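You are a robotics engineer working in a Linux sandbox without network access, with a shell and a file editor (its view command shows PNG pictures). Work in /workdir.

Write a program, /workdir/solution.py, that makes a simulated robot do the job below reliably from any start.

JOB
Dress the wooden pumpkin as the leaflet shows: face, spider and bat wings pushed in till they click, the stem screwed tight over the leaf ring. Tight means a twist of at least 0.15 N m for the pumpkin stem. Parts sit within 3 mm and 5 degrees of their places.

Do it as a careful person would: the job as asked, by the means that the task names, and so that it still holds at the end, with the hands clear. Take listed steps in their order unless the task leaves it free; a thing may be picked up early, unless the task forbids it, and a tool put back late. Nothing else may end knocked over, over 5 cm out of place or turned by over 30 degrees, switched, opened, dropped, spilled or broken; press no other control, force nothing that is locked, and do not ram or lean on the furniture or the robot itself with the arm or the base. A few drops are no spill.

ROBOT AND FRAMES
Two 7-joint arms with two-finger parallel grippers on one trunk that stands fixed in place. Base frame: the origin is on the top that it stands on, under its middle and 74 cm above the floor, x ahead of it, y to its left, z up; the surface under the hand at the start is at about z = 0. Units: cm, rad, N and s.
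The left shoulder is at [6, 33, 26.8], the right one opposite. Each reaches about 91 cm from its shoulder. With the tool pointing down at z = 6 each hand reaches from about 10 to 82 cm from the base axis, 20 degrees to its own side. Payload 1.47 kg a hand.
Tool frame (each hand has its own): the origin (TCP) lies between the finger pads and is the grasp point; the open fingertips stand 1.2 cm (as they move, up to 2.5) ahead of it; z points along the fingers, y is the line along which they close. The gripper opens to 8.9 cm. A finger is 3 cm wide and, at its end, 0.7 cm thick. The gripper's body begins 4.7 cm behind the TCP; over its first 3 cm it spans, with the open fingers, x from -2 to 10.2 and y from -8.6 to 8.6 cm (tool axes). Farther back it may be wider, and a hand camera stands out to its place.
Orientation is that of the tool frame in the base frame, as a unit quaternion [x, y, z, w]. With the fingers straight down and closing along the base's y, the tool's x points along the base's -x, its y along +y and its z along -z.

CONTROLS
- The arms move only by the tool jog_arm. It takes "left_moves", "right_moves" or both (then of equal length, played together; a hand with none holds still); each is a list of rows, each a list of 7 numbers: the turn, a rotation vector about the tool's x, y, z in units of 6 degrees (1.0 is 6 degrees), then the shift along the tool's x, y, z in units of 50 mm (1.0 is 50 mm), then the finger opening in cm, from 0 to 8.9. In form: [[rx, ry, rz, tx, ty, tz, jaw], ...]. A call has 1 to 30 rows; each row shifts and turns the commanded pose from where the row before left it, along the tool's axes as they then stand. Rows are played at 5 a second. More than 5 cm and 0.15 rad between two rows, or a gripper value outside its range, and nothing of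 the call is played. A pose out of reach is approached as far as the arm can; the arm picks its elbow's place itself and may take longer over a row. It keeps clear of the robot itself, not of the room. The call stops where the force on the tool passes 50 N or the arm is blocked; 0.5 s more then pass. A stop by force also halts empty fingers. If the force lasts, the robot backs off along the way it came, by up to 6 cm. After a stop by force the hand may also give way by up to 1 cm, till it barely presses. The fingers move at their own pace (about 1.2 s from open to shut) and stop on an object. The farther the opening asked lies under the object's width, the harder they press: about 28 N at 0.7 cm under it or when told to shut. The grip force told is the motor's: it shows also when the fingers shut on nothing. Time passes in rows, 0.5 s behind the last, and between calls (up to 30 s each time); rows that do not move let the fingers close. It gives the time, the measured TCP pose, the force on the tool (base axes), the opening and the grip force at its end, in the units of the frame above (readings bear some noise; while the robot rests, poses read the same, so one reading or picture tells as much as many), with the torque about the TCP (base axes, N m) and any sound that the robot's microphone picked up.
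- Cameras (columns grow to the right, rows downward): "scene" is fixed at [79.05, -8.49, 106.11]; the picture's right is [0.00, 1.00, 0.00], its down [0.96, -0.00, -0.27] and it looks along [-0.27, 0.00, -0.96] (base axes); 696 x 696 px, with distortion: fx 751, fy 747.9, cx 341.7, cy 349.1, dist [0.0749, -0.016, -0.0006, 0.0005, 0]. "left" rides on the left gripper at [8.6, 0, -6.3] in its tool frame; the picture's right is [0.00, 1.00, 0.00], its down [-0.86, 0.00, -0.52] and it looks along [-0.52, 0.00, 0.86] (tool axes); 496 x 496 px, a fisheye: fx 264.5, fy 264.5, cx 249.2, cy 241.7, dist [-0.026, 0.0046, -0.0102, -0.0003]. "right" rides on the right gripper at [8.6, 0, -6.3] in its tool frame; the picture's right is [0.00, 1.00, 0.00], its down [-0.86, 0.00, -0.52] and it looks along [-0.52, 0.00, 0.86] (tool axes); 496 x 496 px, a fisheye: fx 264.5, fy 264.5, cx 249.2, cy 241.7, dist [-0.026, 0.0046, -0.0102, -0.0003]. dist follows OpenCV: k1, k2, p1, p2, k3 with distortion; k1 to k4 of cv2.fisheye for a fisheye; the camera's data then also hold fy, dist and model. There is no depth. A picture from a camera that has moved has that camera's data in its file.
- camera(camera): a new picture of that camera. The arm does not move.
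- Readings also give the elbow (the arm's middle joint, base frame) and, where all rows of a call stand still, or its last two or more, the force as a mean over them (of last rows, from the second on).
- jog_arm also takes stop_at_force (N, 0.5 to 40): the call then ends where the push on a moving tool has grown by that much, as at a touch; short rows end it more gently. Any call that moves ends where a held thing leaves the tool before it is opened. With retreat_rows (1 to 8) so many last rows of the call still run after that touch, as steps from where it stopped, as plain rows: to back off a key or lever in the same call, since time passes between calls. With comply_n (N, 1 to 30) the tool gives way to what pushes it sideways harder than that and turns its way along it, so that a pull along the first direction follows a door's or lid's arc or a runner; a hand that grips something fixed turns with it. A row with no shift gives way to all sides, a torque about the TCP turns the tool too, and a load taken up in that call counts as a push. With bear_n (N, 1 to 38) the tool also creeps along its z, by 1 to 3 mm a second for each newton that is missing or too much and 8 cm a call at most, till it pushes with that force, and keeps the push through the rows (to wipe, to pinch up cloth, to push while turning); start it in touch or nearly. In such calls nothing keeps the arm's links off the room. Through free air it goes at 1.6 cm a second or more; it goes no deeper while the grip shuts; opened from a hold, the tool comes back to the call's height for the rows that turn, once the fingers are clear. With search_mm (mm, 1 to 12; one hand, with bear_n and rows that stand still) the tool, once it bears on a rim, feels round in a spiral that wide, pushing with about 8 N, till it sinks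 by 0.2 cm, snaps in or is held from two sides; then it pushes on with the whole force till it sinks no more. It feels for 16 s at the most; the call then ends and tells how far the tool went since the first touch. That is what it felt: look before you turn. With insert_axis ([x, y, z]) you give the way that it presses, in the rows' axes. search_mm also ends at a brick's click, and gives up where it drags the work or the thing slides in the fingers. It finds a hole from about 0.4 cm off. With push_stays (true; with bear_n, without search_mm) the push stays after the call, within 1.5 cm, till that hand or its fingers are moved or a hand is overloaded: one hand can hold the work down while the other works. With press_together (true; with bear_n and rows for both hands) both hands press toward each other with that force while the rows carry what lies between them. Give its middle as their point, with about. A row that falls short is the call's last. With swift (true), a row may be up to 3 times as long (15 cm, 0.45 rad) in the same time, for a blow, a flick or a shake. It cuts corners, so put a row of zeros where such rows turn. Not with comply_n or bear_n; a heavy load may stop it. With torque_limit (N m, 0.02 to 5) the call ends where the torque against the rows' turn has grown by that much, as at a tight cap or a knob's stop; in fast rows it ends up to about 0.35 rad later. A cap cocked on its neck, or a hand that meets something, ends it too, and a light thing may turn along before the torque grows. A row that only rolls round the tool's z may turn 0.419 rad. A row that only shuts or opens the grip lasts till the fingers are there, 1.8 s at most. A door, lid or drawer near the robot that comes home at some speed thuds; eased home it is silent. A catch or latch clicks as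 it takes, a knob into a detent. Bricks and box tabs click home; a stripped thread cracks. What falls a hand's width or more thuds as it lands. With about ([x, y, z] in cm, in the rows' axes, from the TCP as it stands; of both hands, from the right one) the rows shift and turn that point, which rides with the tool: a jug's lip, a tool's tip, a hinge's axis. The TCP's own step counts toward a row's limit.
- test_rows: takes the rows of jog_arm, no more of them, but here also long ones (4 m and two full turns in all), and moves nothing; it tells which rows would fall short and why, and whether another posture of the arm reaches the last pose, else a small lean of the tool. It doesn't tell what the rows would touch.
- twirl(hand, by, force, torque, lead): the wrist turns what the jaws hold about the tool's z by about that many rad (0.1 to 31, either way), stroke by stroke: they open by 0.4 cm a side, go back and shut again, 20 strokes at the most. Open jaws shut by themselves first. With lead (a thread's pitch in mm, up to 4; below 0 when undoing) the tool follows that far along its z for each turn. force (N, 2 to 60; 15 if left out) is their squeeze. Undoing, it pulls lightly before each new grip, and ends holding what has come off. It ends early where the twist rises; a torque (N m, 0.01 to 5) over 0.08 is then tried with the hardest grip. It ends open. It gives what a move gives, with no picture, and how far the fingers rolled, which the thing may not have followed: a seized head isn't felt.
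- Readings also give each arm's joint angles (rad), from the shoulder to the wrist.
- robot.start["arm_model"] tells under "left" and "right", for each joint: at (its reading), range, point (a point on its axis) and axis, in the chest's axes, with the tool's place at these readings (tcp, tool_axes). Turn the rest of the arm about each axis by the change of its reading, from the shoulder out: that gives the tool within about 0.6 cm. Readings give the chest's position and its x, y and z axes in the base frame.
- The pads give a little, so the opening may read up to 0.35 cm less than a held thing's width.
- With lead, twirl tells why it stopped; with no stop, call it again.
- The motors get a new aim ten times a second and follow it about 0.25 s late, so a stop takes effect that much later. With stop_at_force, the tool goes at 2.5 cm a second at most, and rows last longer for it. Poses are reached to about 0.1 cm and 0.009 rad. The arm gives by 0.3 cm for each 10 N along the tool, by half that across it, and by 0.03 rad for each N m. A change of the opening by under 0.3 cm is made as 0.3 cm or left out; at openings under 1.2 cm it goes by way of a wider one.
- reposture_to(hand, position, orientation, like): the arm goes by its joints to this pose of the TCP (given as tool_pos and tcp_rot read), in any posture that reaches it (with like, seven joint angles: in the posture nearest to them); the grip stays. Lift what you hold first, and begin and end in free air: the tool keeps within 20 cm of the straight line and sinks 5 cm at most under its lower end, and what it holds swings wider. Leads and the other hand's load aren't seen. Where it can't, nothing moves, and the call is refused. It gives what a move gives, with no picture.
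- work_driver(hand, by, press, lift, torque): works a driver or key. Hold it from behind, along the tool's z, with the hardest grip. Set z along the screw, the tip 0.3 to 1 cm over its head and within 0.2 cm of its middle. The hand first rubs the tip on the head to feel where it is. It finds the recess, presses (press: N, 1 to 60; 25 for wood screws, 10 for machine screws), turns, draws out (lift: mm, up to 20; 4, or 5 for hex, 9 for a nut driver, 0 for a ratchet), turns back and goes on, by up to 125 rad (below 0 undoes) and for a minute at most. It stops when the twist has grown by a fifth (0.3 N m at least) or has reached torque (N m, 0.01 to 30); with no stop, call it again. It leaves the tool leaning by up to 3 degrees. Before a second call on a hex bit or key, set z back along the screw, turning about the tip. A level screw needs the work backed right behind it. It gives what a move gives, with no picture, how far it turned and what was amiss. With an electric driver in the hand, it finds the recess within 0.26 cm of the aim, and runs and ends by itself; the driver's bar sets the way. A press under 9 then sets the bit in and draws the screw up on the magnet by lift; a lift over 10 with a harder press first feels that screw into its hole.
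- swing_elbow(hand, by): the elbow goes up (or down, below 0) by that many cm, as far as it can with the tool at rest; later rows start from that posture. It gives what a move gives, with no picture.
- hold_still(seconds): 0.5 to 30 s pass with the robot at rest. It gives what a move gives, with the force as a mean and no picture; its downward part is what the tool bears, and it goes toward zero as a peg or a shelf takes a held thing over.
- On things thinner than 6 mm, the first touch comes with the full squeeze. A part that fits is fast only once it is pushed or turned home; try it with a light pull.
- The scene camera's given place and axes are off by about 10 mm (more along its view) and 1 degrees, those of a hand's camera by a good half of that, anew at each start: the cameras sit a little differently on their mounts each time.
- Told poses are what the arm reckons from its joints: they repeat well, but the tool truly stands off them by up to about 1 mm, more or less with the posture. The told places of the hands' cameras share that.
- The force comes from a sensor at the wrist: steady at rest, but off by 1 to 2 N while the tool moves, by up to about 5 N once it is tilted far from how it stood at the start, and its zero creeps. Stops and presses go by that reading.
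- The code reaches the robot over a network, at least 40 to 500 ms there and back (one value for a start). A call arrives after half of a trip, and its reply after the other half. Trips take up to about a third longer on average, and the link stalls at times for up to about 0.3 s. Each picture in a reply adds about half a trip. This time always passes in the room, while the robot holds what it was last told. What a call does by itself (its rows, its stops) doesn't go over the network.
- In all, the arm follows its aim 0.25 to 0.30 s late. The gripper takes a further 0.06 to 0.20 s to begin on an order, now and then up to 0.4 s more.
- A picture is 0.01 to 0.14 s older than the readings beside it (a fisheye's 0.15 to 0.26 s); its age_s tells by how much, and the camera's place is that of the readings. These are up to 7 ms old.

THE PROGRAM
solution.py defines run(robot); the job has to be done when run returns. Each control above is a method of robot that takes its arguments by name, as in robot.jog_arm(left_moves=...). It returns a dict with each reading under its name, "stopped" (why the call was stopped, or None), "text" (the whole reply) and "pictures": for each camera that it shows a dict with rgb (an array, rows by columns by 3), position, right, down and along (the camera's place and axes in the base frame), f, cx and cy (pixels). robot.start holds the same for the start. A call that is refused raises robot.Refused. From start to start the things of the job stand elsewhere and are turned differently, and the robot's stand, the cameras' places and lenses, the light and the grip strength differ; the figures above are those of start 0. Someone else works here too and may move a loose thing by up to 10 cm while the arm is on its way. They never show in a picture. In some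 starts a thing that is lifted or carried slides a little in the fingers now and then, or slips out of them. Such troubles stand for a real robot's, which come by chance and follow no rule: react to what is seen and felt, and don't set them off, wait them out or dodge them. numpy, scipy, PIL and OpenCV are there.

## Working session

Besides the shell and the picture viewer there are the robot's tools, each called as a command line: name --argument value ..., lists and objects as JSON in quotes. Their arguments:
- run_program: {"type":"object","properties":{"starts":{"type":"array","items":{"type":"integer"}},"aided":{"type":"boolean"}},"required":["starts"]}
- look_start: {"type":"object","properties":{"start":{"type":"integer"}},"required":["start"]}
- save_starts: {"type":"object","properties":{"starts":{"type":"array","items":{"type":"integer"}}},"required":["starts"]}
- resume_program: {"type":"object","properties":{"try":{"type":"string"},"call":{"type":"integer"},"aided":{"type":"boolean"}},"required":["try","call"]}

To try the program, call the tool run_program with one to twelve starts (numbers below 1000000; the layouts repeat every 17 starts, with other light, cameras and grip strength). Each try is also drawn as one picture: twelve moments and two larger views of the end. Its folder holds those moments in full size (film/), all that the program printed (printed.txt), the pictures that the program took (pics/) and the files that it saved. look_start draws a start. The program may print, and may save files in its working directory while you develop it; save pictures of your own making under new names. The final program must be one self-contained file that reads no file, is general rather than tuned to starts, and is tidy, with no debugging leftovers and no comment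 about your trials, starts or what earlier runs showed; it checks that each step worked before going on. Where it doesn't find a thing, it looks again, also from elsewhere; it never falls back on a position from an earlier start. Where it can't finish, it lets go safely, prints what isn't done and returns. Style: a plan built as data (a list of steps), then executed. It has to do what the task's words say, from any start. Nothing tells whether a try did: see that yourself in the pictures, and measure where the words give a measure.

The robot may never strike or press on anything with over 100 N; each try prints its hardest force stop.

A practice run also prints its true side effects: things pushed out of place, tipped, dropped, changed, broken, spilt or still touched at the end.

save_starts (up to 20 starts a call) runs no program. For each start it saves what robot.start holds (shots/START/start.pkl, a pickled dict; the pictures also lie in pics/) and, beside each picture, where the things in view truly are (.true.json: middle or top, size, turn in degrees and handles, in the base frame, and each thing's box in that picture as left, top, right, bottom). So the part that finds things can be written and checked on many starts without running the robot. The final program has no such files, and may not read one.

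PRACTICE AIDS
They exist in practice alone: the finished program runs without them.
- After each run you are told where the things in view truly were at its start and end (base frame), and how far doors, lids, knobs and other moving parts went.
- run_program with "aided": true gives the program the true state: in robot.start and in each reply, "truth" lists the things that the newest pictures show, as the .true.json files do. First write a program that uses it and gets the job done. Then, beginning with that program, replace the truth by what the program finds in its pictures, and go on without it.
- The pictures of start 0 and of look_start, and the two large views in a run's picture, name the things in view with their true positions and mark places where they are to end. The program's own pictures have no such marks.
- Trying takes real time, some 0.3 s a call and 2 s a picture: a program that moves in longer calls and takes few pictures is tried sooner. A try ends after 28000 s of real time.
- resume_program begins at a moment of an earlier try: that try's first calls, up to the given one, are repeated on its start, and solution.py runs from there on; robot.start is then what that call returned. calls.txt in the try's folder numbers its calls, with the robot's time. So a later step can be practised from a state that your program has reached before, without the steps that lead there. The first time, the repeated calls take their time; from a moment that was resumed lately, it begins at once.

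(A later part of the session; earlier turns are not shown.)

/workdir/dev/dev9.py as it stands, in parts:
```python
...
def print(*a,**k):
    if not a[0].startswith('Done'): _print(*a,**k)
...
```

run_program --starts '[73,74,75,76,77,78,79,80,81,86]' --aided false

```text
start 73: the program ran to its end; ended at 1305 s after 728 calls; force stops 0; side effects: none; picture: runs/031_start73/film.png
truly, at the start (base frame, cm): wooden pumpkin middle [55.5, 6.4, 7.1], turned 43.0 degrees; pumpkin leaf ring middle [50.9, 26.0, 2.7], turned 88.0 degrees; pumpkin nose middle [37.9, -6.8, 0.9], turned 145.0 degrees; pumpkin mouth middle [58.4, 25.8, 2.1], turned 88.0 degrees; pumpkin eye middle [62.2, -29.5, 1.4], turned -7.0 degrees; pumpkin eye middle [57.7, 35.9, 2.1], turned 88.0 degrees; pumpkin stem middle [42.4, 26.3, 4.0], turned 88.0 degrees; toy spider middle [51.0, -12.5, 2.4], turned 90.0 degrees; bat wing middle [44.6, -21.5, 4.9], turned 90.0 degrees; bat wing middle [41.3, 36.3, 4.9], turned 88.0 degrees; pumpkin leaflet middle [20.9, -0.2, 13.3], turned 80.0 degrees; left pumpkin parts board middle [52.0, -17.0, 1.1], turned 90.0 degrees; right pumpkin parts board middle [50.1, 30.6, 1.1], turned 88.0 degrees
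truly, at the end (base frame, cm): wooden pumpkin middle [55.3, 6.7, 7.1], turned -92.0 degrees; pumpkin leaf ring middle [55.2, 6.6, 12.7], turned -33.0 degrees; pumpkin nose middle [49.8, 6.9, 7.5], turned -92.0 degrees; pumpkin mouth middle [48.3, 6.9, 5.0], turned -92.0 degrees; pumpkin eye middle [51.1, 9.7, 9.4], turned -98.0 degrees; pumpkin eye middle [50.9, 3.9, 9.4], turned 135.0 degrees; pumpkin stem middle [55.2, 6.7, 14.9], turned -90.0 degrees; toy spider middle [59.1, 2.1, 10.7], turned 42.0 degrees; bat wing middle [54.5, -3.4, 9.6], turned -2.0 degrees; bat wing middle [55.2, 16.8, 9.6], turned 178.0 degrees; right pumpkin parts board middle [50.1, 30.6, 1.1], turned 88.0 degrees; left pumpkin parts board middle [52.0, -17.0, 1.1], turned 90.0 degrees; orange t-shirt middle [33.3, 59.2, 3.3], its own corners (two of the hem, then the upper outer ends) [[38.8, 62.3, 0.6], [37.7, 55.7, 0.6], [35.2, 50.8, 0.8], [30.5, 61.6, 0.5]], the middle of its top edge [33.3, 53.0, 3.1], 21% lying open; small laundry bin middle [34.5, 58.5, 3.8], turned 90.0 degrees
Done: push the nose in.
Done: push the mouth in.
Done: push the first eye in.
Done: push the second eye in.
Done: lay the leaf ring over the stud.
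Setback: the stem is not where it was.
Done: set the stem on its thread.
The stem takes a twist of 0.33 N m.
Done: screw the stem tight.
Done: push the spider in.
Done: push the first wing in.
Done: push the second wing in.
The stem takes a twist of 0.31 N m.
Done: make sure that the stem is still tight after serving as a handle.

start 74: the program ran to its end; ended at 1433 s after 682 calls; force stops 0; side effects: none; picture: runs/031_start74/film.png
truly, at the start (base frame, cm): wooden pumpkin middle [56.5, -3.5, 7.1], turned 164.0 degrees; pumpkin leaf ring middle [53.4, 16.9, 2.7], turned 101.0 degrees; pumpkin nose middle [58.0, -31.5, 2.1], turned 90.0 degrees; pumpkin mouth middle [58.7, 37.9, 1.5], turned -180.0 degrees; pumpkin eye middle [60.0, -22.5, 2.1], turned 90.0 degrees; pumpkin eye middle [52.0, 34.5, 1.4], turned 8.0 degrees; pumpkin stem middle [45.1, 15.3, 4.0], turned 101.0 degrees; toy spider middle [44.0, -8.5, 1.3], turned -176.0 degrees; bat wing middle [44.6, -31.5, 4.9], turned 90.0 degrees; bat wing middle [41.9, 24.9, 4.9], turned 101.0 degrees; pumpkin leaflet middle [23.1, -8.4, 13.3], turned 88.0 degrees; left pumpkin parts board middle [52.0, -27.0, 1.1], turned 90.0 degrees
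truly, at the end (base frame, cm): wooden pumpkin middle [56.1, -3.5, 7.1], turned 86.0 degrees; pumpkin leaf ring middle [56.2, -3.6, 12.7], turned -153.0 degrees; pumpkin nose middle [61.6, -3.9, 7.5], turned 86.0 degrees; pumpkin mouth middle [63.1, -4.0, 5.0], turned 86.0 degrees; pumpkin eye middle [60.6, -0.9, 9.4], turned 129.0 degrees; pumpkin eye middle [60.2, -6.7, 9.4], turned -137.0 degrees; pumpkin stem middle [56.2, -3.5, 14.9], turned 49.0 degrees; toy spider middle [52.5, 1.2, 10.7], turned -139.0 degrees; bat wing middle [55.9, -13.6, 9.6], turned -5.0 degrees; bat wing middle [57.3, 6.6, 9.6], turned 176.0 degrees; orange t-shirt middle [33.3, 49.2, 3.3], its own corners (two of the hem, then the upper outer ends) [[38.8, 52.3, 0.6], [37.7, 45.7, 0.6], [35.2, 40.8, 0.8], [30.5, 51.6, 0.5]], the middle of its top edge [33.3, 43.0, 3.1], 21% lying open; small laundry bin middle [34.5, 48.5, 3.8], turned 90.0 degrees; left pumpkin parts board middle [52.0, -27.0, 1.1], turned 90.0 degrees; right pumpkin parts board middle [51.6, 21.1, 1.1], turned 101.0 degrees; pumpkin leaflet middle [23.1, -8.4, 13.3], turned 88.0 degrees
Done: push the nose in.
Done: push the mouth in.
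Done: push the first eye in.
Done: push the second eye in.
Done: lay the leaf ring over the stud.
Done: set the stem on its thread.
The stem takes a twist of 0.39 N m.
Done: screw the stem tight.
Done: push the spider in.
Done: push the first wing in.
Done: push the second wing in.
The stem takes a twist of 0.46 N m.
Done: make sure that the stem is still tight after serving as a handle.

start 75: the program ran to its end; ended at 1129 s after 704 calls; force stops 0; side effects: none; picture: runs/031_start75/film.png
truly, at the start (base frame, cm): wooden pumpkin middle [49.2, -4.2, 7.1], turned -80.0 degrees; pumpkin leaf ring middle [55.3, 16.4, 2.7], turned 104.0 degrees; pumpkin nose middle [57.7, -32.5, 2.1], turned 85.0 degrees; pumpkin mouth middle [62.5, 18.2, 2.1], turned 104.0 degrees; pumpkin eye middle [68.9, -11.1, 1.1], turned 8.0 degrees; pumpkin eye middle [68.9, 34.0, 1.5], turned 136.0 degrees; pumpkin stem middle [47.0, 14.3, 4.0], turned 104.0 degrees; toy spider middle [37.1, -28.3, 1.3], turned 99.0 degrees; bat wing middle [44.3, -31.4, 4.9], turned 85.0 degrees; bat wing middle [43.2, 23.7, 4.9], turned 104.0 degrees; pumpkin leaflet middle [24.1, -3.2, 13.3], turned 91.0 degrees; left pumpkin parts board middle [52.1, -27.5, 1.1], turned 85.0 degrees
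truly, at the end (base frame, cm): wooden pumpkin middle [48.8, -3.8, 7.1], turned 72.0 degrees; pumpkin leaf ring middle [48.9, -3.9, 12.7], turned 12.0 degrees; pumpkin nose middle [54.0, -5.5, 7.5], turned 72.0 degrees; pumpkin mouth middle [55.5, -6.0, 5.0], turned 72.0 degrees; pumpkin eye middle [53.8, -2.4, 9.4], turned 159.0 degrees; pumpkin eye middle [52.0, -7.9, 9.4], turned -83.0 degrees; pumpkin stem middle [48.9, -3.8, 14.9], turned -121.0 degrees; toy spider middle [46.5, 1.6, 10.7], turned -157.0 degrees; bat wing middle [46.1, -13.5, 9.6], turned -18.0 degrees; bat wing middle [52.4, 5.7, 9.6], turned 162.0 degrees; orange t-shirt middle [33.3, 49.2, 3.3], its own corners (two of the hem, then the upper outer ends) [[38.8, 52.3, 0.6], [37.7, 45.7, 0.6], [35.2, 40.8, 0.8], [30.5, 51.6, 0.5]], the middle of its top edge [33.3, 43.0, 3.1], 21% lying open; small laundry bin middle [34.5, 48.5, 3.8], turned 90.0 degrees; left pumpkin parts board middle [52.1, -27.5, 1.1], turned 85.0 degrees; right pumpkin parts board middle [53.2, 20.5, 1.1], turned 104.0 degrees; pumpkin leaflet middle [24.1, -3.2, 13.3], turned 91.0 degrees
Done: push the nose in.
Done: push the mouth in.
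Done: push the first eye in.
Done: push the second eye in.
Done: lay the leaf ring over the stud.
Done: set the stem on its thread.
The stem takes a twist of 0.31 N m.
Done: screw the stem tight.
Done: push the spider in.
Done: push the first wing in.
Done: push the second wing in.
The stem takes a twist of 0.31 N m.
Done: make sure that the stem is still tight after serving as a handle.

start 76: the program ran to its end; ended at 1282 s after 759 calls; force stops 0; side effects: none; picture: runs/031_start76/film.png
truly, at the start (base frame, cm): wooden pumpkin middle [45.7, 0.1, 7.1], turned 0.0 degrees; pumpkin leaf ring middle [53.0, 18.5, 2.7], turned 90.0 degrees; pumpkin nose middle [56.2, -13.7, 0.9], turned -148.0 degrees; pumpkin mouth middle [48.3, 36.3, 1.0], turned -2.0 degrees; pumpkin eye middle [68.5, -20.6, 1.4], turned -92.0 degrees; pumpkin eye middle [64.3, 34.0, 1.5], turned 4.0 degrees; pumpkin stem middle [44.5, 18.5, 4.0], turned 90.0 degrees; toy spider middle [37.2, -32.3, 1.3], turned -109.0 degrees; bat wing middle [44.6, -31.5, 4.9], turned 90.0 degrees; bat wing middle [43.1, 28.5, 4.9], turned 90.0 degrees; pumpkin leaflet middle [21.8, 0.5, 13.3], turned 93.0 degrees; right pumpkin parts board middle [52.0, 23.0, 1.1], turned 90.0 degrees; left pumpkin parts board middle [52.0, -27.0, 1.1], turned 90.0 degrees
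truly, at the end (base frame, cm): wooden pumpkin middle [45.3, 0.0, 7.1], turned -75.0 degrees; pumpkin leaf ring middle [45.2, -0.1, 12.7], turned 104.0 degrees; pumpkin nose middle [40.0, -1.4, 7.5], turned -75.0 degrees; pumpkin mouth middle [38.5, -1.8, 5.0], turned -75.0 degrees; pumpkin eye middle [40.4, 1.7, 9.4], turned 88.0 degrees; pumpkin eye middle [41.9, -3.9, 9.4], turned -144.0 degrees; pumpkin stem middle [45.2, -0.1, 14.9], turned 72.0 degrees; toy spider middle [50.2, -3.3, 10.7], turned 60.0 degrees; bat wing middle [47.4, -10.0, 9.6], turned 15.0 degrees; bat wing middle [42.3, 9.6, 9.6], turned -165.0 degrees; orange t-shirt middle [33.3, 49.2, 3.3], its own corners (two of the hem, then the upper outer ends) [[38.8, 52.3, 0.6], [37.7, 45.7, 0.6], [35.2, 40.8, 0.8], [30.5, 51.6, 0.5]], the middle of its top edge [33.3, 43.0, 3.1], 21% lying open; small laundry bin middle [34.5, 48.5, 3.8], turned 90.0 degrees; left pumpkin parts board middle [52.0, -27.0, 1.1], turned 90.0 degrees; right pumpkin parts board middle [52.0, 23.0, 1.1], turned 90.0 degrees
Done: push the nose in.
Done: push the mouth in.
Done: push the first eye in.
Done: push the second eye in.
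Done: lay the leaf ring over the stud.
Done: set the stem on its thread.
The stem takes a twist of 0.38 N m.
Done: screw the stem tight.
Done: push the spider in.
Done: push the first wing in.
Done: push the second wing in.
The stem takes a twist of 0.36 N m.
Done: make sure that the stem is still tight after serving as a handle.

start 77: the program ran to its end; ended at 1412 s after 775 calls; force stops 0; side effects: none; picture: runs/031_start77/film.png
truly, at the start (base frame, cm): wooden pumpkin middle [57.0, -2.6, 7.1], turned 6.0 degrees; pumpkin leaf ring middle [53.3, 20.0, 2.7], turned 91.0 degrees; pumpkin nose middle [61.6, -38.9, 0.9], turned 22.0 degrees; pumpkin mouth middle [60.8, 20.2, 2.1], turned 91.0 degrees; pumpkin eye middle [47.7, -42.4, 1.5], turned 162.0 degrees; pumpkin eye middle [48.1, 9.0, 1.5], turned -133.0 degrees; pumpkin stem middle [44.8, 19.8, 4.0], turned 91.0 degrees; toy spider middle [37.4, -23.1, 1.3], turned -140.0 degrees; bat wing middle [44.9, -30.3, 4.9], turned 89.0 degrees; bat wing middle [43.2, 29.8, 4.9], turned 91.0 degrees; pumpkin leaflet middle [21.6, 3.2, 13.3], turned 77.0 degrees; left pumpkin parts board middle [52.4, -25.9, 1.1], turned 89.0 degrees; right pumpkin parts board middle [52.2, 24.5, 1.1], turned 91.0 degrees
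truly, at the end (base frame, cm): wooden pumpkin middle [57.2, -2.3, 7.1], turned 87.0 degrees; pumpkin leaf ring middle [57.3, -2.3, 12.7], turned -153.0 degrees; pumpkin nose middle [62.7, -2.6, 7.5], turned 87.0 degrees; pumpkin mouth middle [64.3, -2.7, 5.0], turned 87.0 degrees; pumpkin eye middle [61.4, -5.4, 9.4], turned -123.0 degrees; pumpkin eye middle [61.7, 0.3, 9.4], turned 62.0 degrees; pumpkin stem middle [57.3, -2.3, 14.9], turned -155.0 degrees; toy spider middle [53.6, 2.2, 10.7], turned -138.0 degrees; bat wing middle [57.2, -12.5, 9.6], turned -3.0 degrees; bat wing middle [58.2, 7.8, 9.6], turned 177.0 degrees; orange t-shirt middle [33.3, 49.2, 3.3], its own corners (two of the hem, then the upper outer ends) [[38.8, 52.3, 0.6], [37.7, 45.7, 0.6], [35.2, 40.8, 0.8], [30.5, 51.6, 0.5]], the middle of its top edge [33.3, 43.0, 3.1], 21% lying open; small laundry bin middle [34.5, 48.5, 3.8], turned 90.0 degrees; left pumpkin parts board middle [52.4, -25.9, 1.1], turned 89.0 degrees; right pumpkin parts board middle [52.2, 24.5, 1.1], turned 91.0 degrees
Done: push the nose in.
Done: push the mouth in.
Done: push the first eye in.
Setback: the pumpkin has slipped out.
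Done: push the second eye in.
Done: lay the leaf ring over the stud.
Done: set the stem on its thread.
The stem takes a twist of 0.44 N m.
Done: screw the stem tight.
Done: push the spider in.
Done: push the first wing in.
Done: push the second wing in.
The stem takes a twist of 0.39 N m.
Done: make sure that the stem is still tight after serving as a handle.

start 78: the program ran to its end; ended at 1263 s after 754 calls; force stops 0; side effects: none; picture: runs/031_start78/film.png
truly, at the start (base frame, cm): wooden pumpkin middle [55.2, 7.7, 7.1], turned -112.0 degrees; pumpkin leaf ring middle [53.0, 28.5, 2.7], turned 90.0 degrees; pumpkin nose middle [67.2, -20.0, 0.9], turned -118.0 degrees; pumpkin mouth middle [66.9, 41.5, 1.2], turned -78.0 degrees; pumpkin eye middle [57.6, -5.3, 1.5], turned 32.0 degrees; pumpkin eye middle [47.9, 49.0, 1.5], turned 93.0 degrees; pumpkin stem middle [44.5, 28.5, 4.0], turned 90.0 degrees; toy spider middle [49.4, -5.6, 1.3], turned -2.0 degrees; bat wing middle [44.3, -26.4, 4.9], turned 91.0 degrees; bat wing middle [43.1, 38.5, 4.9], turned 90.0 degrees; left pumpkin parts board middle [51.6, -21.8, 1.1], turned 91.0 degrees; pumpkin leaflet middle [22.8, 2.5, 13.3], turned 79.0 degrees; right pumpkin parts board middle [52.0, 33.0, 1.1], turned 90.0 degrees
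truly, at the end (base frame, cm): wooden pumpkin middle [47.0, 9.2, 7.1], turned -79.0 degrees; pumpkin leaf ring middle [46.9, 9.3, 12.7], turned -141.0 degrees; pumpkin nose middle [41.6, 8.1, 7.5], turned -78.0 degrees; pumpkin mouth middle [40.1, 7.8, 5.0], turned -79.0 degrees; pumpkin eye middle [42.2, 11.2, 9.4], turned 43.0 degrees; pumpkin eye middle [43.3, 5.5, 9.4], turned -98.0 degrees; pumpkin stem middle [46.9, 9.2, 14.9], turned 17.0 degrees; toy spider middle [51.7, 5.7, 10.7], turned 52.0 degrees; bat wing middle [48.5, -0.8, 9.6], turned 11.0 degrees; bat wing middle [44.5, 19.0, 9.6], turned -169.0 degrees; right pumpkin parts board middle [52.0, 33.0, 1.1], turned 90.0 degrees; left pumpkin parts board middle [51.6, -21.8, 1.1], turned 91.0 degrees; orange t-shirt middle [33.3, 59.2, 3.3], its own corners (two of the hem, then the upper outer ends) [[38.8, 62.3, 0.6], [37.7, 55.7, 0.6], [35.2, 50.8, 0.8], [30.5, 61.6, 0.5]], the middle of its top edge [33.3, 53.0, 3.1], 21% lying open; small laundry bin middle [34.5, 58.5, 3.8], turned 90.0 degrees
Done: push the nose in.
Done: push the mouth in.
Done: push the first eye in.
Done: push the second eye in.
Done: lay the leaf ring over the stud.
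Done: set the stem on its thread.
The stem takes a twist of 0.38 N m.
Done: screw the stem tight.
Done: push the spider in.
Done: push the first wing in.
Done: push the second wing in.
The stem takes a twist of 0.46 N m.
Done: make sure that the stem is still tight after serving as a handle.

start 79: the program ran to its end; ended at 1537 s after 939 calls; force stops 0; side effects: none; picture: runs/031_start79/film.png
truly, at the start (base frame, cm): wooden pumpkin middle [48.1, 3.0, 7.1], turned 30.0 degrees; pumpkin leaf ring middle [47.2, 25.1, 2.7], turned 87.0 degrees; pumpkin nose middle [53.6, -10.4, 0.9], turned 99.0 degrees; pumpkin mouth middle [54.7, 24.8, 2.1], turned 87.0 degrees; pumpkin eye middle [34.8, -6.5, 1.5], turned 167.0 degrees; pumpkin eye middle [61.5, 35.7, 1.1], turned 98.0 degrees; pumpkin stem middle [38.7, 25.5, 4.0], turned 87.0 degrees; toy spider middle [32.0, -28.6, 1.3], turned 26.0 degrees; bat wing middle [39.6, -26.5, 4.9], turned 90.0 degrees; bat wing middle [37.8, 35.5, 4.9], turned 88.0 degrees; left pumpkin parts board middle [47.0, -22.0, 1.1], turned 90.0 degrees; pumpkin leaflet middle [19.4, -2.7, 13.3], turned 88.0 degrees; right pumpkin parts board middle [46.4, 29.6, 1.1], turned 88.0 degrees
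truly, at the end (base frame, cm): wooden pumpkin middle [48.9, 2.7, 7.1], turned -107.0 degrees; pumpkin leaf ring middle [48.9, 2.7, 12.7], turned 133.0 degrees; pumpkin nose middle [43.7, 4.3, 7.5], turned -107.0 degrees; pumpkin mouth middle [42.2, 4.7, 5.0], turned -107.0 degrees; pumpkin eye middle [45.7, 6.7, 9.4], turned -126.0 degrees; pumpkin eye middle [44.0, 1.2, 9.4], turned -36.0 degrees; pumpkin stem middle [48.9, 2.7, 14.9], turned 35.0 degrees; toy spider middle [51.4, -2.6, 10.7], turned 28.0 degrees; bat wing middle [51.4, 12.6, 9.6], turned 163.0 degrees; bat wing middle [45.6, -6.9, 9.6], turned -16.0 degrees; right pumpkin parts board middle [46.4, 29.6, 1.1], turned 87.0 degrees; left pumpkin parts board middle [47.0, -22.0, 1.1], turned 90.0 degrees; orange t-shirt middle [28.3, 54.2, 3.3], its own corners (two of the hem, then the upper outer ends) [[33.8, 57.3, 0.6], [32.7, 50.7, 0.6], [30.2, 45.8, 0.8], [25.5, 56.6, 0.5]], the middle of its top edge [28.3, 48.0, 3.1], 21% lying open; small laundry bin middle [29.5, 53.5, 3.8], turned 90.0 degrees
Done: push the nose in.
Done: push the mouth in.
Done: push the first eye in.
Done: push the second eye in.
Done: lay the leaf ring over the stud.
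Setback: the stem has slid in the fingers.
Setback: the left arm cannot get there.
Setback: the left arm cannot get there.
Done: set the stem on its thread.
The stem takes a twist of 0.33 N m.
Done: screw the stem tight.
Done: push the spider in.
Done: push the first wing in.
Done: push the second wing in.
The stem takes a twist of 0.31 N m.
Done: make sure that the stem is still tight after serving as a handle.

start 80: the program ran to its end; ended at 1194 s after 692 calls; force stops 0; side effects: none; picture: runs/031_start80/film.png
truly, at the start (base frame, cm): wooden pumpkin middle [49.0, 3.0, 7.1], turned 90.0 degrees; pumpkin leaf ring middle [53.0, 23.5, 2.7], turned 90.0 degrees; pumpkin nose middle [62.3, -33.7, 0.9], turned 17.0 degrees; pumpkin mouth middle [43.9, 40.1, 1.2], turned 20.0 degrees; pumpkin eye middle [59.9, -10.5, 1.5], turned 36.0 degrees; pumpkin eye middle [65.4, 38.9, 1.5], turned -135.0 degrees; pumpkin stem middle [44.5, 23.5, 4.0], turned 90.0 degrees; toy spider middle [37.2, -13.8, 1.3], turned 72.0 degrees; bat wing middle [44.6, -26.5, 4.9], turned 90.0 degrees; bat wing middle [43.1, 33.5, 4.9], turned 90.0 degrees; pumpkin leaflet middle [21.2, -6.1, 13.3], turned 88.0 degrees; left pumpkin parts board middle [52.0, -22.0, 1.1], turned 90.0 degrees
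truly, at the end (base frame, cm): wooden pumpkin middle [48.4, 3.4, 7.1], turned 72.0 degrees; pumpkin leaf ring middle [48.5, 3.4, 12.7], turned -48.0 degrees; pumpkin nose middle [53.6, 1.7, 7.5], turned 72.0 degrees; pumpkin mouth middle [55.1, 1.3, 5.0], turned 72.0 degrees; pumpkin eye middle [53.3, 4.9, 9.4], turned 80.0 degrees; pumpkin eye middle [51.5, -0.6, 9.4], turned -130.0 degrees; pumpkin stem middle [48.4, 3.4, 14.9], turned -162.0 degrees; toy spider middle [46.0, 8.8, 10.7], turned -155.0 degrees; bat wing middle [45.7, -6.3, 9.6], turned -18.0 degrees; bat wing middle [52.0, 12.9, 9.6], turned 162.0 degrees; right pumpkin parts board middle [52.0, 28.0, 1.1], turned 90.0 degrees; left pumpkin parts board middle [52.0, -22.0, 1.1], turned 90.0 degrees; orange t-shirt middle [33.2, 54.6, 3.3], its own corners (two of the hem, then the upper outer ends) [[38.7, 57.8, 0.6], [37.8, 51.2, 0.6], [35.3, 46.2, 0.8], [30.5, 56.9, 0.5]], the middle of its top edge [33.4, 48.4, 3.1], 21% lying open; small laundry bin middle [34.5, 53.9, 3.8], turned 91.0 degrees; pumpkin leaflet middle [21.2, -6.1, 13.3], turned 88.0 degrees
Setback: the fingers had no room round the nose.
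Done: push the nose in.
Done: push the mouth in.
Done: push the first eye in.
Done: push the second eye in.
Done: lay the leaf ring over the stud.
Done: set the stem on its thread.
The stem takes a twist of 0.38 N m.
Done: screw the stem tight.
Done: push the spider in.
Done: push the first wing in.
Done: push the second wing in.
The stem takes a twist of 0.40 N m.
Done: make sure that the stem is still tight after serving as a handle.

start 81: the program ran to its end; ended at 1162 s after 690 calls; force stops 0; side effects: none; picture: runs/031_start81/film.png
truly, at the start (base frame, cm): wooden pumpkin middle [49.8, -0.2, 7.1], turned -61.0 degrees; pumpkin leaf ring middle [53.0, 18.5, 2.7], turned 90.0 degrees; pumpkin nose middle [58.0, -31.5, 2.1], turned 90.0 degrees; pumpkin mouth middle [60.5, 18.5, 2.1], turned 90.0 degrees; pumpkin eye middle [46.4, -42.7, 1.5], turned -16.0 degrees; pumpkin eye middle [33.7, 33.1, 1.1], turned -97.0 degrees; pumpkin stem middle [44.5, 18.5, 4.0], turned 90.0 degrees; toy spider middle [54.0, -15.3, 1.3], turned 58.0 degrees; bat wing middle [44.6, -31.5, 4.9], turned 90.0 degrees; bat wing middle [43.1, 28.5, 4.9], turned 90.0 degrees; pumpkin leaflet middle [20.2, -7.4, 13.3], turned 91.0 degrees; left pumpkin parts board middle [52.0, -27.0, 1.1], turned 90.0 degrees
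truly, at the end (base frame, cm): wooden pumpkin middle [50.1, 0.1, 7.1], turned 72.0 degrees; pumpkin leaf ring middle [50.1, 0.1, 12.7], turned -168.0 degrees; pumpkin nose middle [55.3, -1.6, 7.5], turned 72.0 degrees; pumpkin mouth middle [56.7, -2.0, 5.0], turned 72.0 degrees; pumpkin eye middle [55.0, 1.6, 9.4], turned -109.0 degrees; pumpkin eye middle [53.2, -3.9, 9.4], turned -3.0 degrees; pumpkin stem middle [50.1, 0.1, 14.9], turned -137.0 degrees; toy spider middle [47.7, 5.5, 10.7], turned -157.0 degrees; bat wing middle [47.4, -9.6, 9.6], turned -18.0 degrees; bat wing middle [53.7, 9.6, 9.6], turned 162.0 degrees; orange t-shirt middle [33.3, 49.2, 3.3], its own corners (two of the hem, then the upper outer ends) [[38.8, 52.3, 0.6], [37.7, 45.7, 0.6], [35.2, 40.8, 0.8], [30.5, 51.6, 0.5]], the middle of its top edge [33.3, 43.0, 3.1], 21% lying open; small laundry bin middle [34.5, 48.5, 3.8], turned 90.0 degrees; left pumpkin parts board middle [52.0, -27.0, 1.1], turned 90.0 degrees; right pumpkin parts board middle [52.0, 23.0, 1.1], turned 90.0 degrees; pumpkin leaflet middle [20.2, -7.4, 13.3], turned 91.0 degrees
Done: push the nose in.
Done: push the mouth in.
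Done: push the first eye in.
Done: push the second eye in.
Done: lay the leaf ring over the stud.
Done: set the stem on its thread.
The stem takes a twist of 0.40 N m.
Done: screw the stem tight.
Done: push the spider in.
Done: push the first wing in.
Done: push the second wing in.
The stem takes a twist of 0.35 N m.
Done: make sure that the stem is still tight after serving as a handle.

start 86: the program ran to its end; ended at 1319 s after 819 calls; force stops 0; side effects: none; picture: runs/031_start86/film.png
truly, at the start (base frame, cm): wooden pumpkin middle [48.6, -0.7, 7.1], turned 98.0 degrees; pumpkin leaf ring middle [53.0, 23.5, 2.7], turned 90.0 degrees; pumpkin nose middle [67.2, -23.6, 0.9], turned -122.0 degrees; pumpkin mouth middle [65.8, 38.9, 1.2], turned -176.0 degrees; pumpkin eye middle [60.6, -33.5, 1.1], turned 22.0 degrees; pumpkin eye middle [47.2, 16.3, 1.1], turned -134.0 degrees; pumpkin stem middle [44.5, 23.5, 4.0], turned 90.0 degrees; toy spider middle [42.7, -34.0, 1.3], turned 52.0 degrees; bat wing middle [44.6, -26.5, 4.9], turned 90.0 degrees; bat wing middle [43.1, 33.5, 4.9], turned 90.0 degrees; pumpkin leaflet middle [24.4, -3.5, 13.3], turned 90.0 degrees; left pumpkin parts board middle [52.0, -22.0, 1.1], turned 90.0 degrees
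truly, at the end (base frame, cm): wooden pumpkin middle [48.7, -0.4, 7.1], turned -76.0 degrees; pumpkin leaf ring middle [48.6, -0.5, 12.7], turned -16.0 degrees; pumpkin nose middle [43.4, -1.7, 7.5], turned -76.0 degrees; pumpkin mouth middle [41.9, -2.1, 5.0], turned -76.0 degrees; pumpkin eye middle [45.3, -4.3, 9.4], turned 75.0 degrees; pumpkin eye middle [43.9, 1.4, 9.4], turned 84.0 degrees; pumpkin stem middle [48.6, -0.4, 14.9], turned 150.0 degrees; toy spider middle [53.6, -3.7, 10.7], turned 58.0 degrees; bat wing middle [50.7, -10.3, 9.6], turned 15.0 degrees; bat wing middle [45.8, 9.3, 9.6], turned -166.0 degrees; right pumpkin parts board middle [52.0, 28.0, 1.1], turned 90.0 degrees; left pumpkin parts board middle [52.0, -22.0, 1.1], turned 90.0 degrees; orange t-shirt middle [33.3, 54.2, 3.3], its own corners (two of the hem, then the upper outer ends) [[38.8, 57.3, 0.6], [37.7, 50.7, 0.6], [35.2, 45.8, 0.8], [30.5, 56.6, 0.5]], the middle of its top edge [33.3, 48.0, 3.1], 21% lying open; small laundry bin middle [34.5, 53.5, 3.8], turned 90.0 degrees; pumpkin leaflet middle [24.4, -3.5, 13.3], turned 90.0 degrees
Done: push the nose in.
Done: push the mouth in.
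Setback: the eye has slipped out.
Done: push the first eye in.
Done: push the second eye in.
Done: lay the leaf ring over the stud.
Done: set the stem on its thread.
The stem takes a twist of 0.32 N m.
Done: screw the stem tight.
Done: push the spider in.
Done: push the first wing in.
Done: push the second wing in.
The stem takes a twist of 0.32 N m.
Done: make sure that the stem is still tight after serving as a handle.
```

```bash
cd /workdir/dev
python - <<'E'
import numpy as np
np.set_printoptions(precision=2,suppress=True,linewidth=200)
# pumpkin, ring, nose, mouth, eye, eye, stem, spider, wing, wing: x y z yaw
D={73:[[55.3,6.7,7.1,-92],[55.2,6.6,12.7,0],[49.8,6.9,7.5,-92],[48.3,6.9,5,-92],[51.1,9.7,9.4,0],[50.9,3.9,9.4,0],[55.2,6.7,14.9,0],[59.1,2.1,10.7,42],[54.5,-3.4,9.6,-2],[55.2,16.8,9.6,178]],
74:[[56.1,-3.5,7.1,86],[56.2,-3.6,12.7,0],[61.6,-3.9,7.5,86],[63.1,-4,5,86],[60.6,-.9,9.4,0],[60.2,-6.7,9.4,0],[56.2,-3.5,14.9,0],[52.5,1.2,10.7,-139],[55.9,-13.6,9.6,-5],[57.3,6.6,9.6,176]],
75:[[48.8,-3.8,7.1,72],[48.9,-3.9,12.7,0],[54,-5.5,7.5,72],[55.5,-6,5,72],[53.8,-2.4,9.4,0],[52,-7.9,9.4,0],[48.9,-3.8,14.9,0],[46.5,1.6,10.7,-157],[46.1,-13.5,9.6,-18],[52.4,5.7,9.6,162]],
76:[[45.3,0,7.1,-75],[45.2,-.1,12.7,0],[40,-1.4,7.5,-75],[38.5,-1.8,5,-75],[40.4,1.7,9.4,0],[41.9,-3.9,9.4,0],[45.2,-.1,14.9,0],[50.2,-3.3,10.7,60],[47.4,-10,9.6,15],[42.3,9.6,9.6,-165]],
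77:[[57.2,-2.3,7.1,87],[57.3,-2.3,12.7,0],[62.7,-2.6,7.5,87],[64.3,-2.7,5,87],[61.4,-5.4,9.4,0],[61.7,.3,9.4,0],[57.3,-2.3,14.9,0],[53.6,2.2,10.7,-138],[57.2,-12.5,9.6,-3],[58.2,7.8,9.6,177]],
78:[[47,9.2,7.1,-79],[46.9,9.3,12.7,0],[41.6,8.1,7.5,-78],[40.1,7.8,5,-79],[42.2,11.2,9.4,0],[43.3,5.5,9.4,0],[46.9,9.2,14.9,0],[51.7,5.7,10.7,52],[48.5,-.8,9.6,11],[44.5,19,9.6,-169]],
79:[[48.9,2.7,7.1,-107],[48.9,2.7,12.7,0],[43.7,4.3,7.5,-107],[42.2,4.7,5,-107],[45.7,6.7,9.4,0],[44,1.2,9.4,0],[48.9,2.7,14.9,0],[51.4,-2.6,10.7,28],[51.4,12.6,9.6,163],[45.6,-6.9,9.6,-16]],
80:[[48.4,3.4,7.1,72],[48.5,3.4,12.7,0],[53.6,1.7,7.5,72],[55.1,1.3,5,72],[53.3,4.9,9.4,0],[51.5,-.6,9.4,0],[48.4,3.4,14.9,0],[46,8.8,10.7,-155],[45.7,-6.3,9.6,-18],[52,12.9,9.6,162]],
81:[[50.1,.1,7.1,72],[50.1,.1,12.7,0],[55.3,-1.6,7.5,72],[56.7,-2,5,72],[55,1.6,9.4,0],[53.2,-3.9,9.4,0],[50.1,.1,14.9,0],[47.7,5.5,10.7,-157],[47.4,-9.6,9.6,-18],[53.7,9.6,9.6,162]],
86:[[48.7,-.4,7.1,-76],[48.6,-.5,12.7,0],[43.4,-1.7,7.5,-76],[41.9,-2.1,5,-76],[45.3,-4.3,9.4,0],[43.9,1.4,9.4,0],[48.6,-.4,14.9,0],[53.6,-3.7,10.7,58],[50.7,-10.3,9.6,15],[45.8,9.3,9.6,-166]]}
A=[]
for s,r in D.items():
    r=np.array(r); c=((r[1:,0]-r[0,0])+1j*(r[1:,1]-r[0,1]))*np.exp(-1j*np.radians(r[0,3])); P=np.c_[c.real,c.imag,r[1:,2],(r[1:,3]-r[0,3]+180)%360-180]
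    P[3:5]=P[3:5][np.argsort(P[3:5,0])]; P[7:9]=P[7:9][np.argsort(P[7:9,0])]; A.append(P)
    print(s,'yaw nose,mouth,spider,wings',P[[1,2,6,7,8],3])
A=np.array(A); print(np.median(A,0)[:,:3]); print('largest spread, cm',np.linalg.norm((A-np.median(A,0))[...,:3],axis=2).max(0))
E
grep -n "SEATS\|HOLES" m25_toy.py | head; sed -n 1,109p m25_toy.py | grep -n "spider" 
```

```text
73 yaw nose,mouth,spider,wings [  0.   0. 134. -90.  90.]
74 yaw nose,mouth,spider,wings [  0.   0. 135. -91.  90.]
75 yaw nose,mouth,spider,wings [  0.   0. 131. -90.  90.]
76 yaw nose,mouth,spider,wings [  0.   0. 135. -90.  90.]
77 yaw nose,mouth,spider,wings [  0.   0. 135. -90.  90.]
78 yaw nose,mouth,spider,wings [  1.   0. 131. -90.  90.]
79 yaw nose,mouth,spider,wings [  0.   0. 135. -90.  91.]
80 yaw nose,mouth,spider,wings [  0.   0. 133. -90.  90.]
81 yaw nose,mouth,spider,wings [  0.   0. 131. -90.  90.]
86 yaw nose,mouth,spider,wings [  0.   0. 134. -90.  91.]
[[  0.    -0.1   12.7 ]
 [ -0.01  -5.48   7.5 ]
 [  0.02  -7.02   5.  ]
 [ -2.88  -4.3    9.4 ]
 [  2.92  -4.3    9.4 ]
 [  0.    -0.1   14.9 ]
 [  4.39   3.94  10.7 ]
 [-10.09  -0.46   9.6 ]
 [ 10.15  -0.48   9.6 ]]
largest spread, cm [0.12 0.07 0.11 0.12 0.1  0.1  0.14 0.12 0.13]
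15:HOLES = {
24:SEATS = {**{name: seat for name, (seat, _) in HOLES.items()},
36:    for seat in [shift(CROWN * Z)] + [seat for seat, _ in HOLES.values()]:
40:               for name, (seat, rim) in HOLES.items() if name not in fitted]
44:        pieces += [(material, apply(SEATS[name], points)) for material, points in own if material != PEG]
20:    "spider": (socket(42.3, 51.8, 5.84, 10.59), disc(0.535)),
59:def spider_paint():
60:    """Rings of dots on the spider's back, and how bright its painted legs and eyes make each."""
89:PARTS = {**dict.fromkeys(("nose", "mouth", "eye", "spider"), (DARK, WHITE)),
91:ROUND = ("eye", "spider", "ring", "stem")
92:PEGGED = ("nose", "mouth", "eye", "spider", "wing")
99:    "spider": pegged(disc(0.49), (DARK, lathe([(1.28, 0), (1.28, 0.95), (1.19, 1.3), (0.95, 1.65), (0.4, 1.9)], 16))),
```

View /workdir/runs/031_start78/film.png

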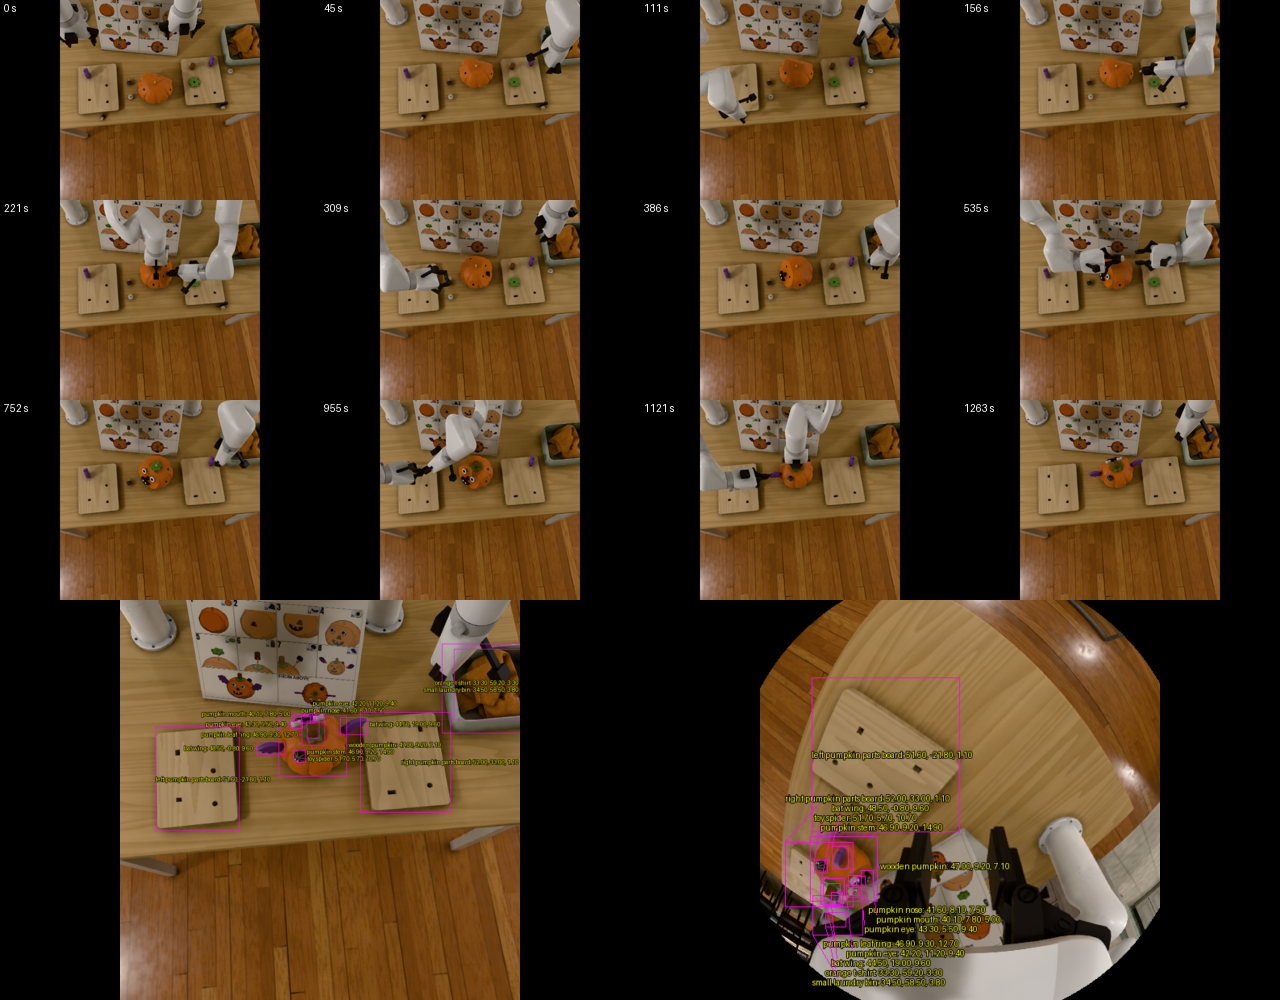

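View /workdir/runs/031_start77/film.png

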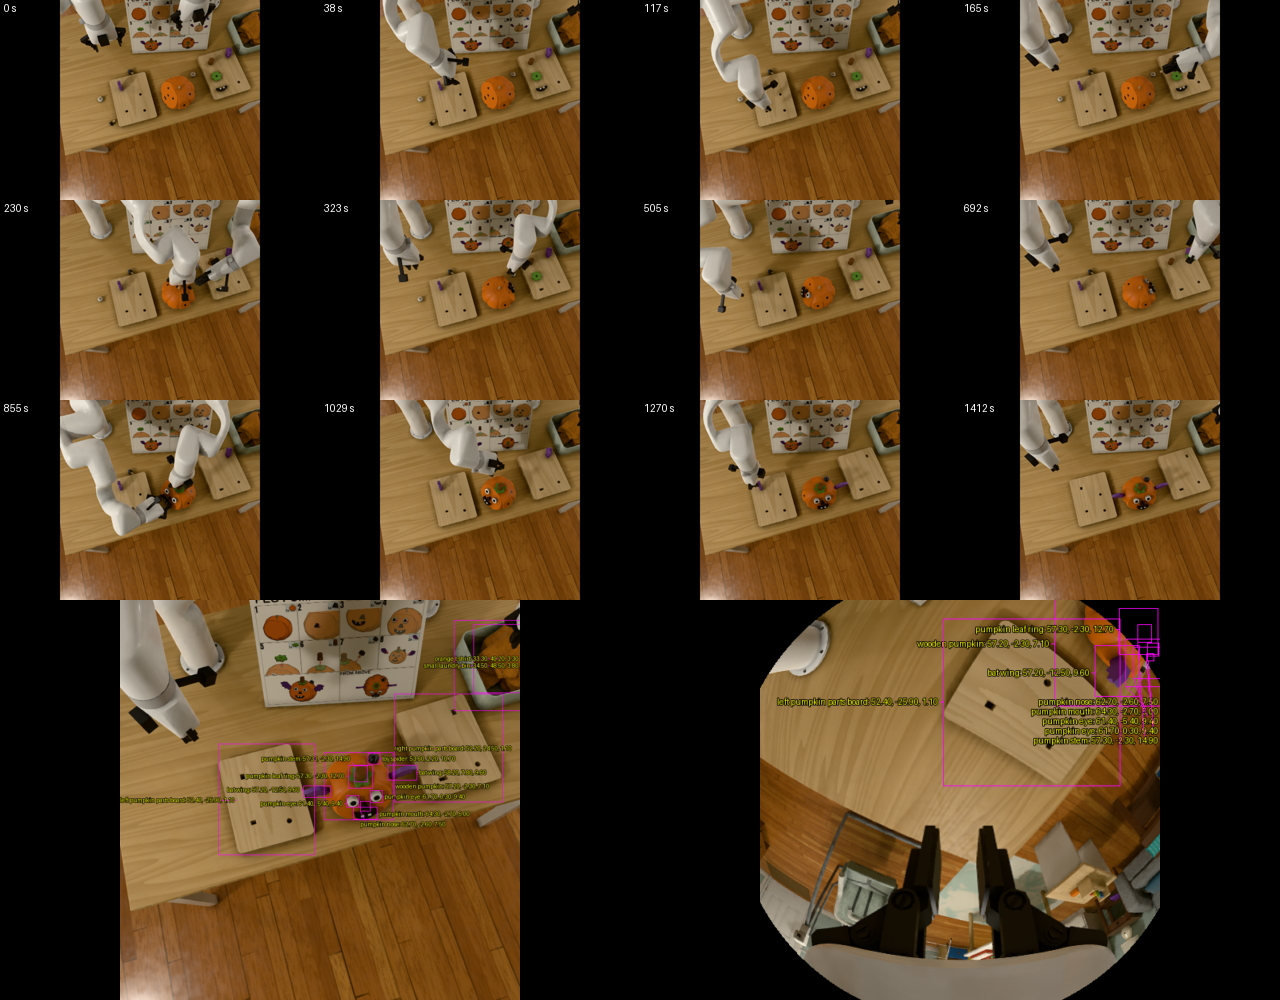

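```bash
cd /workdir; cmp solution.py runs/031_start77/solution.py && echo same as run; grep -n -i "dbg\|truth\|pickle\|open(\|imwrite\|trial\|start [0-9]\|layout\|TODO" solution.py; grep -n "#" solution.py | cut -c1-150; grep -n "print(" solution.py; grep -il "stopped\|blocked" runs/031_start*/printed.txt
```

```text
same as run
19:# ---------------------------------------------------------------- geometry
129:# ---------------------------------------------------------------- shapes
265:# ---------------------------------------------------------------- the toy
266:# A part's frame lies under its head on the peg's axis: z points out of the pumpkin and y upward on it.
376:# ---------------------------------------------------------------- pictures
424:        self.slack = (0.03, 0.03, 0.3)  # how far things may seem displaced, across and along the line of sight
498:# ---------------------------------------------------------------- fitting outlines
592:# ---------------------------------------------------------------- matching areas
643:# ---------------------------------------------------------------- the cameras' true places
690:# ---------------------------------------------------------------- finding things
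935:# ---------------------------------------------------------------- arms and hands
995:    # Balls round the links of the upright arm: link, x, y and z from the shoulder, radius.
1007:        self.low[[1, 3]] = -1.0, 0.45  # neither folded back over the shoulder nor stretched out
1079:# ---------------------------------------------------------------- ways to hold a part
1081:# A block inside a part that the pads can press from two sides: the closing axis and the ranges of x, y and z.
1082:# One that meets the pads only with its corners costs extra.
1105:# How high over a part's base the fingers have to stay while they fit it.
1107:# In how many ways a part may be turned on its seat.
1204:# ---------------------------------------------------------------- the robot in its room
1243:    # -- readings
1291:    # -- what is where
1338:    # -- planning
1418:    # -- moving
1516:# ---------------------------------------------------------------- keeping track of things
1518:# Tool poses from which the left hand's camera overlooks its half of the table: place, heading and lean.
1707:# ---------------------------------------------------------------- getting a part into a hand
1896:# ---------------------------------------------------------------- dressing the pumpkin
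2272:# ---------------------------------------------------------------- the plan
2230:                print(f"The stem takes a twist of {twist:.2f} N m.")
2267:                print(f"Setback: {setback}.")
2295:        print(f"Done: {left_to_do.pop(0).words}.")
2300:        print(f"Not done: {step.words}.")
```

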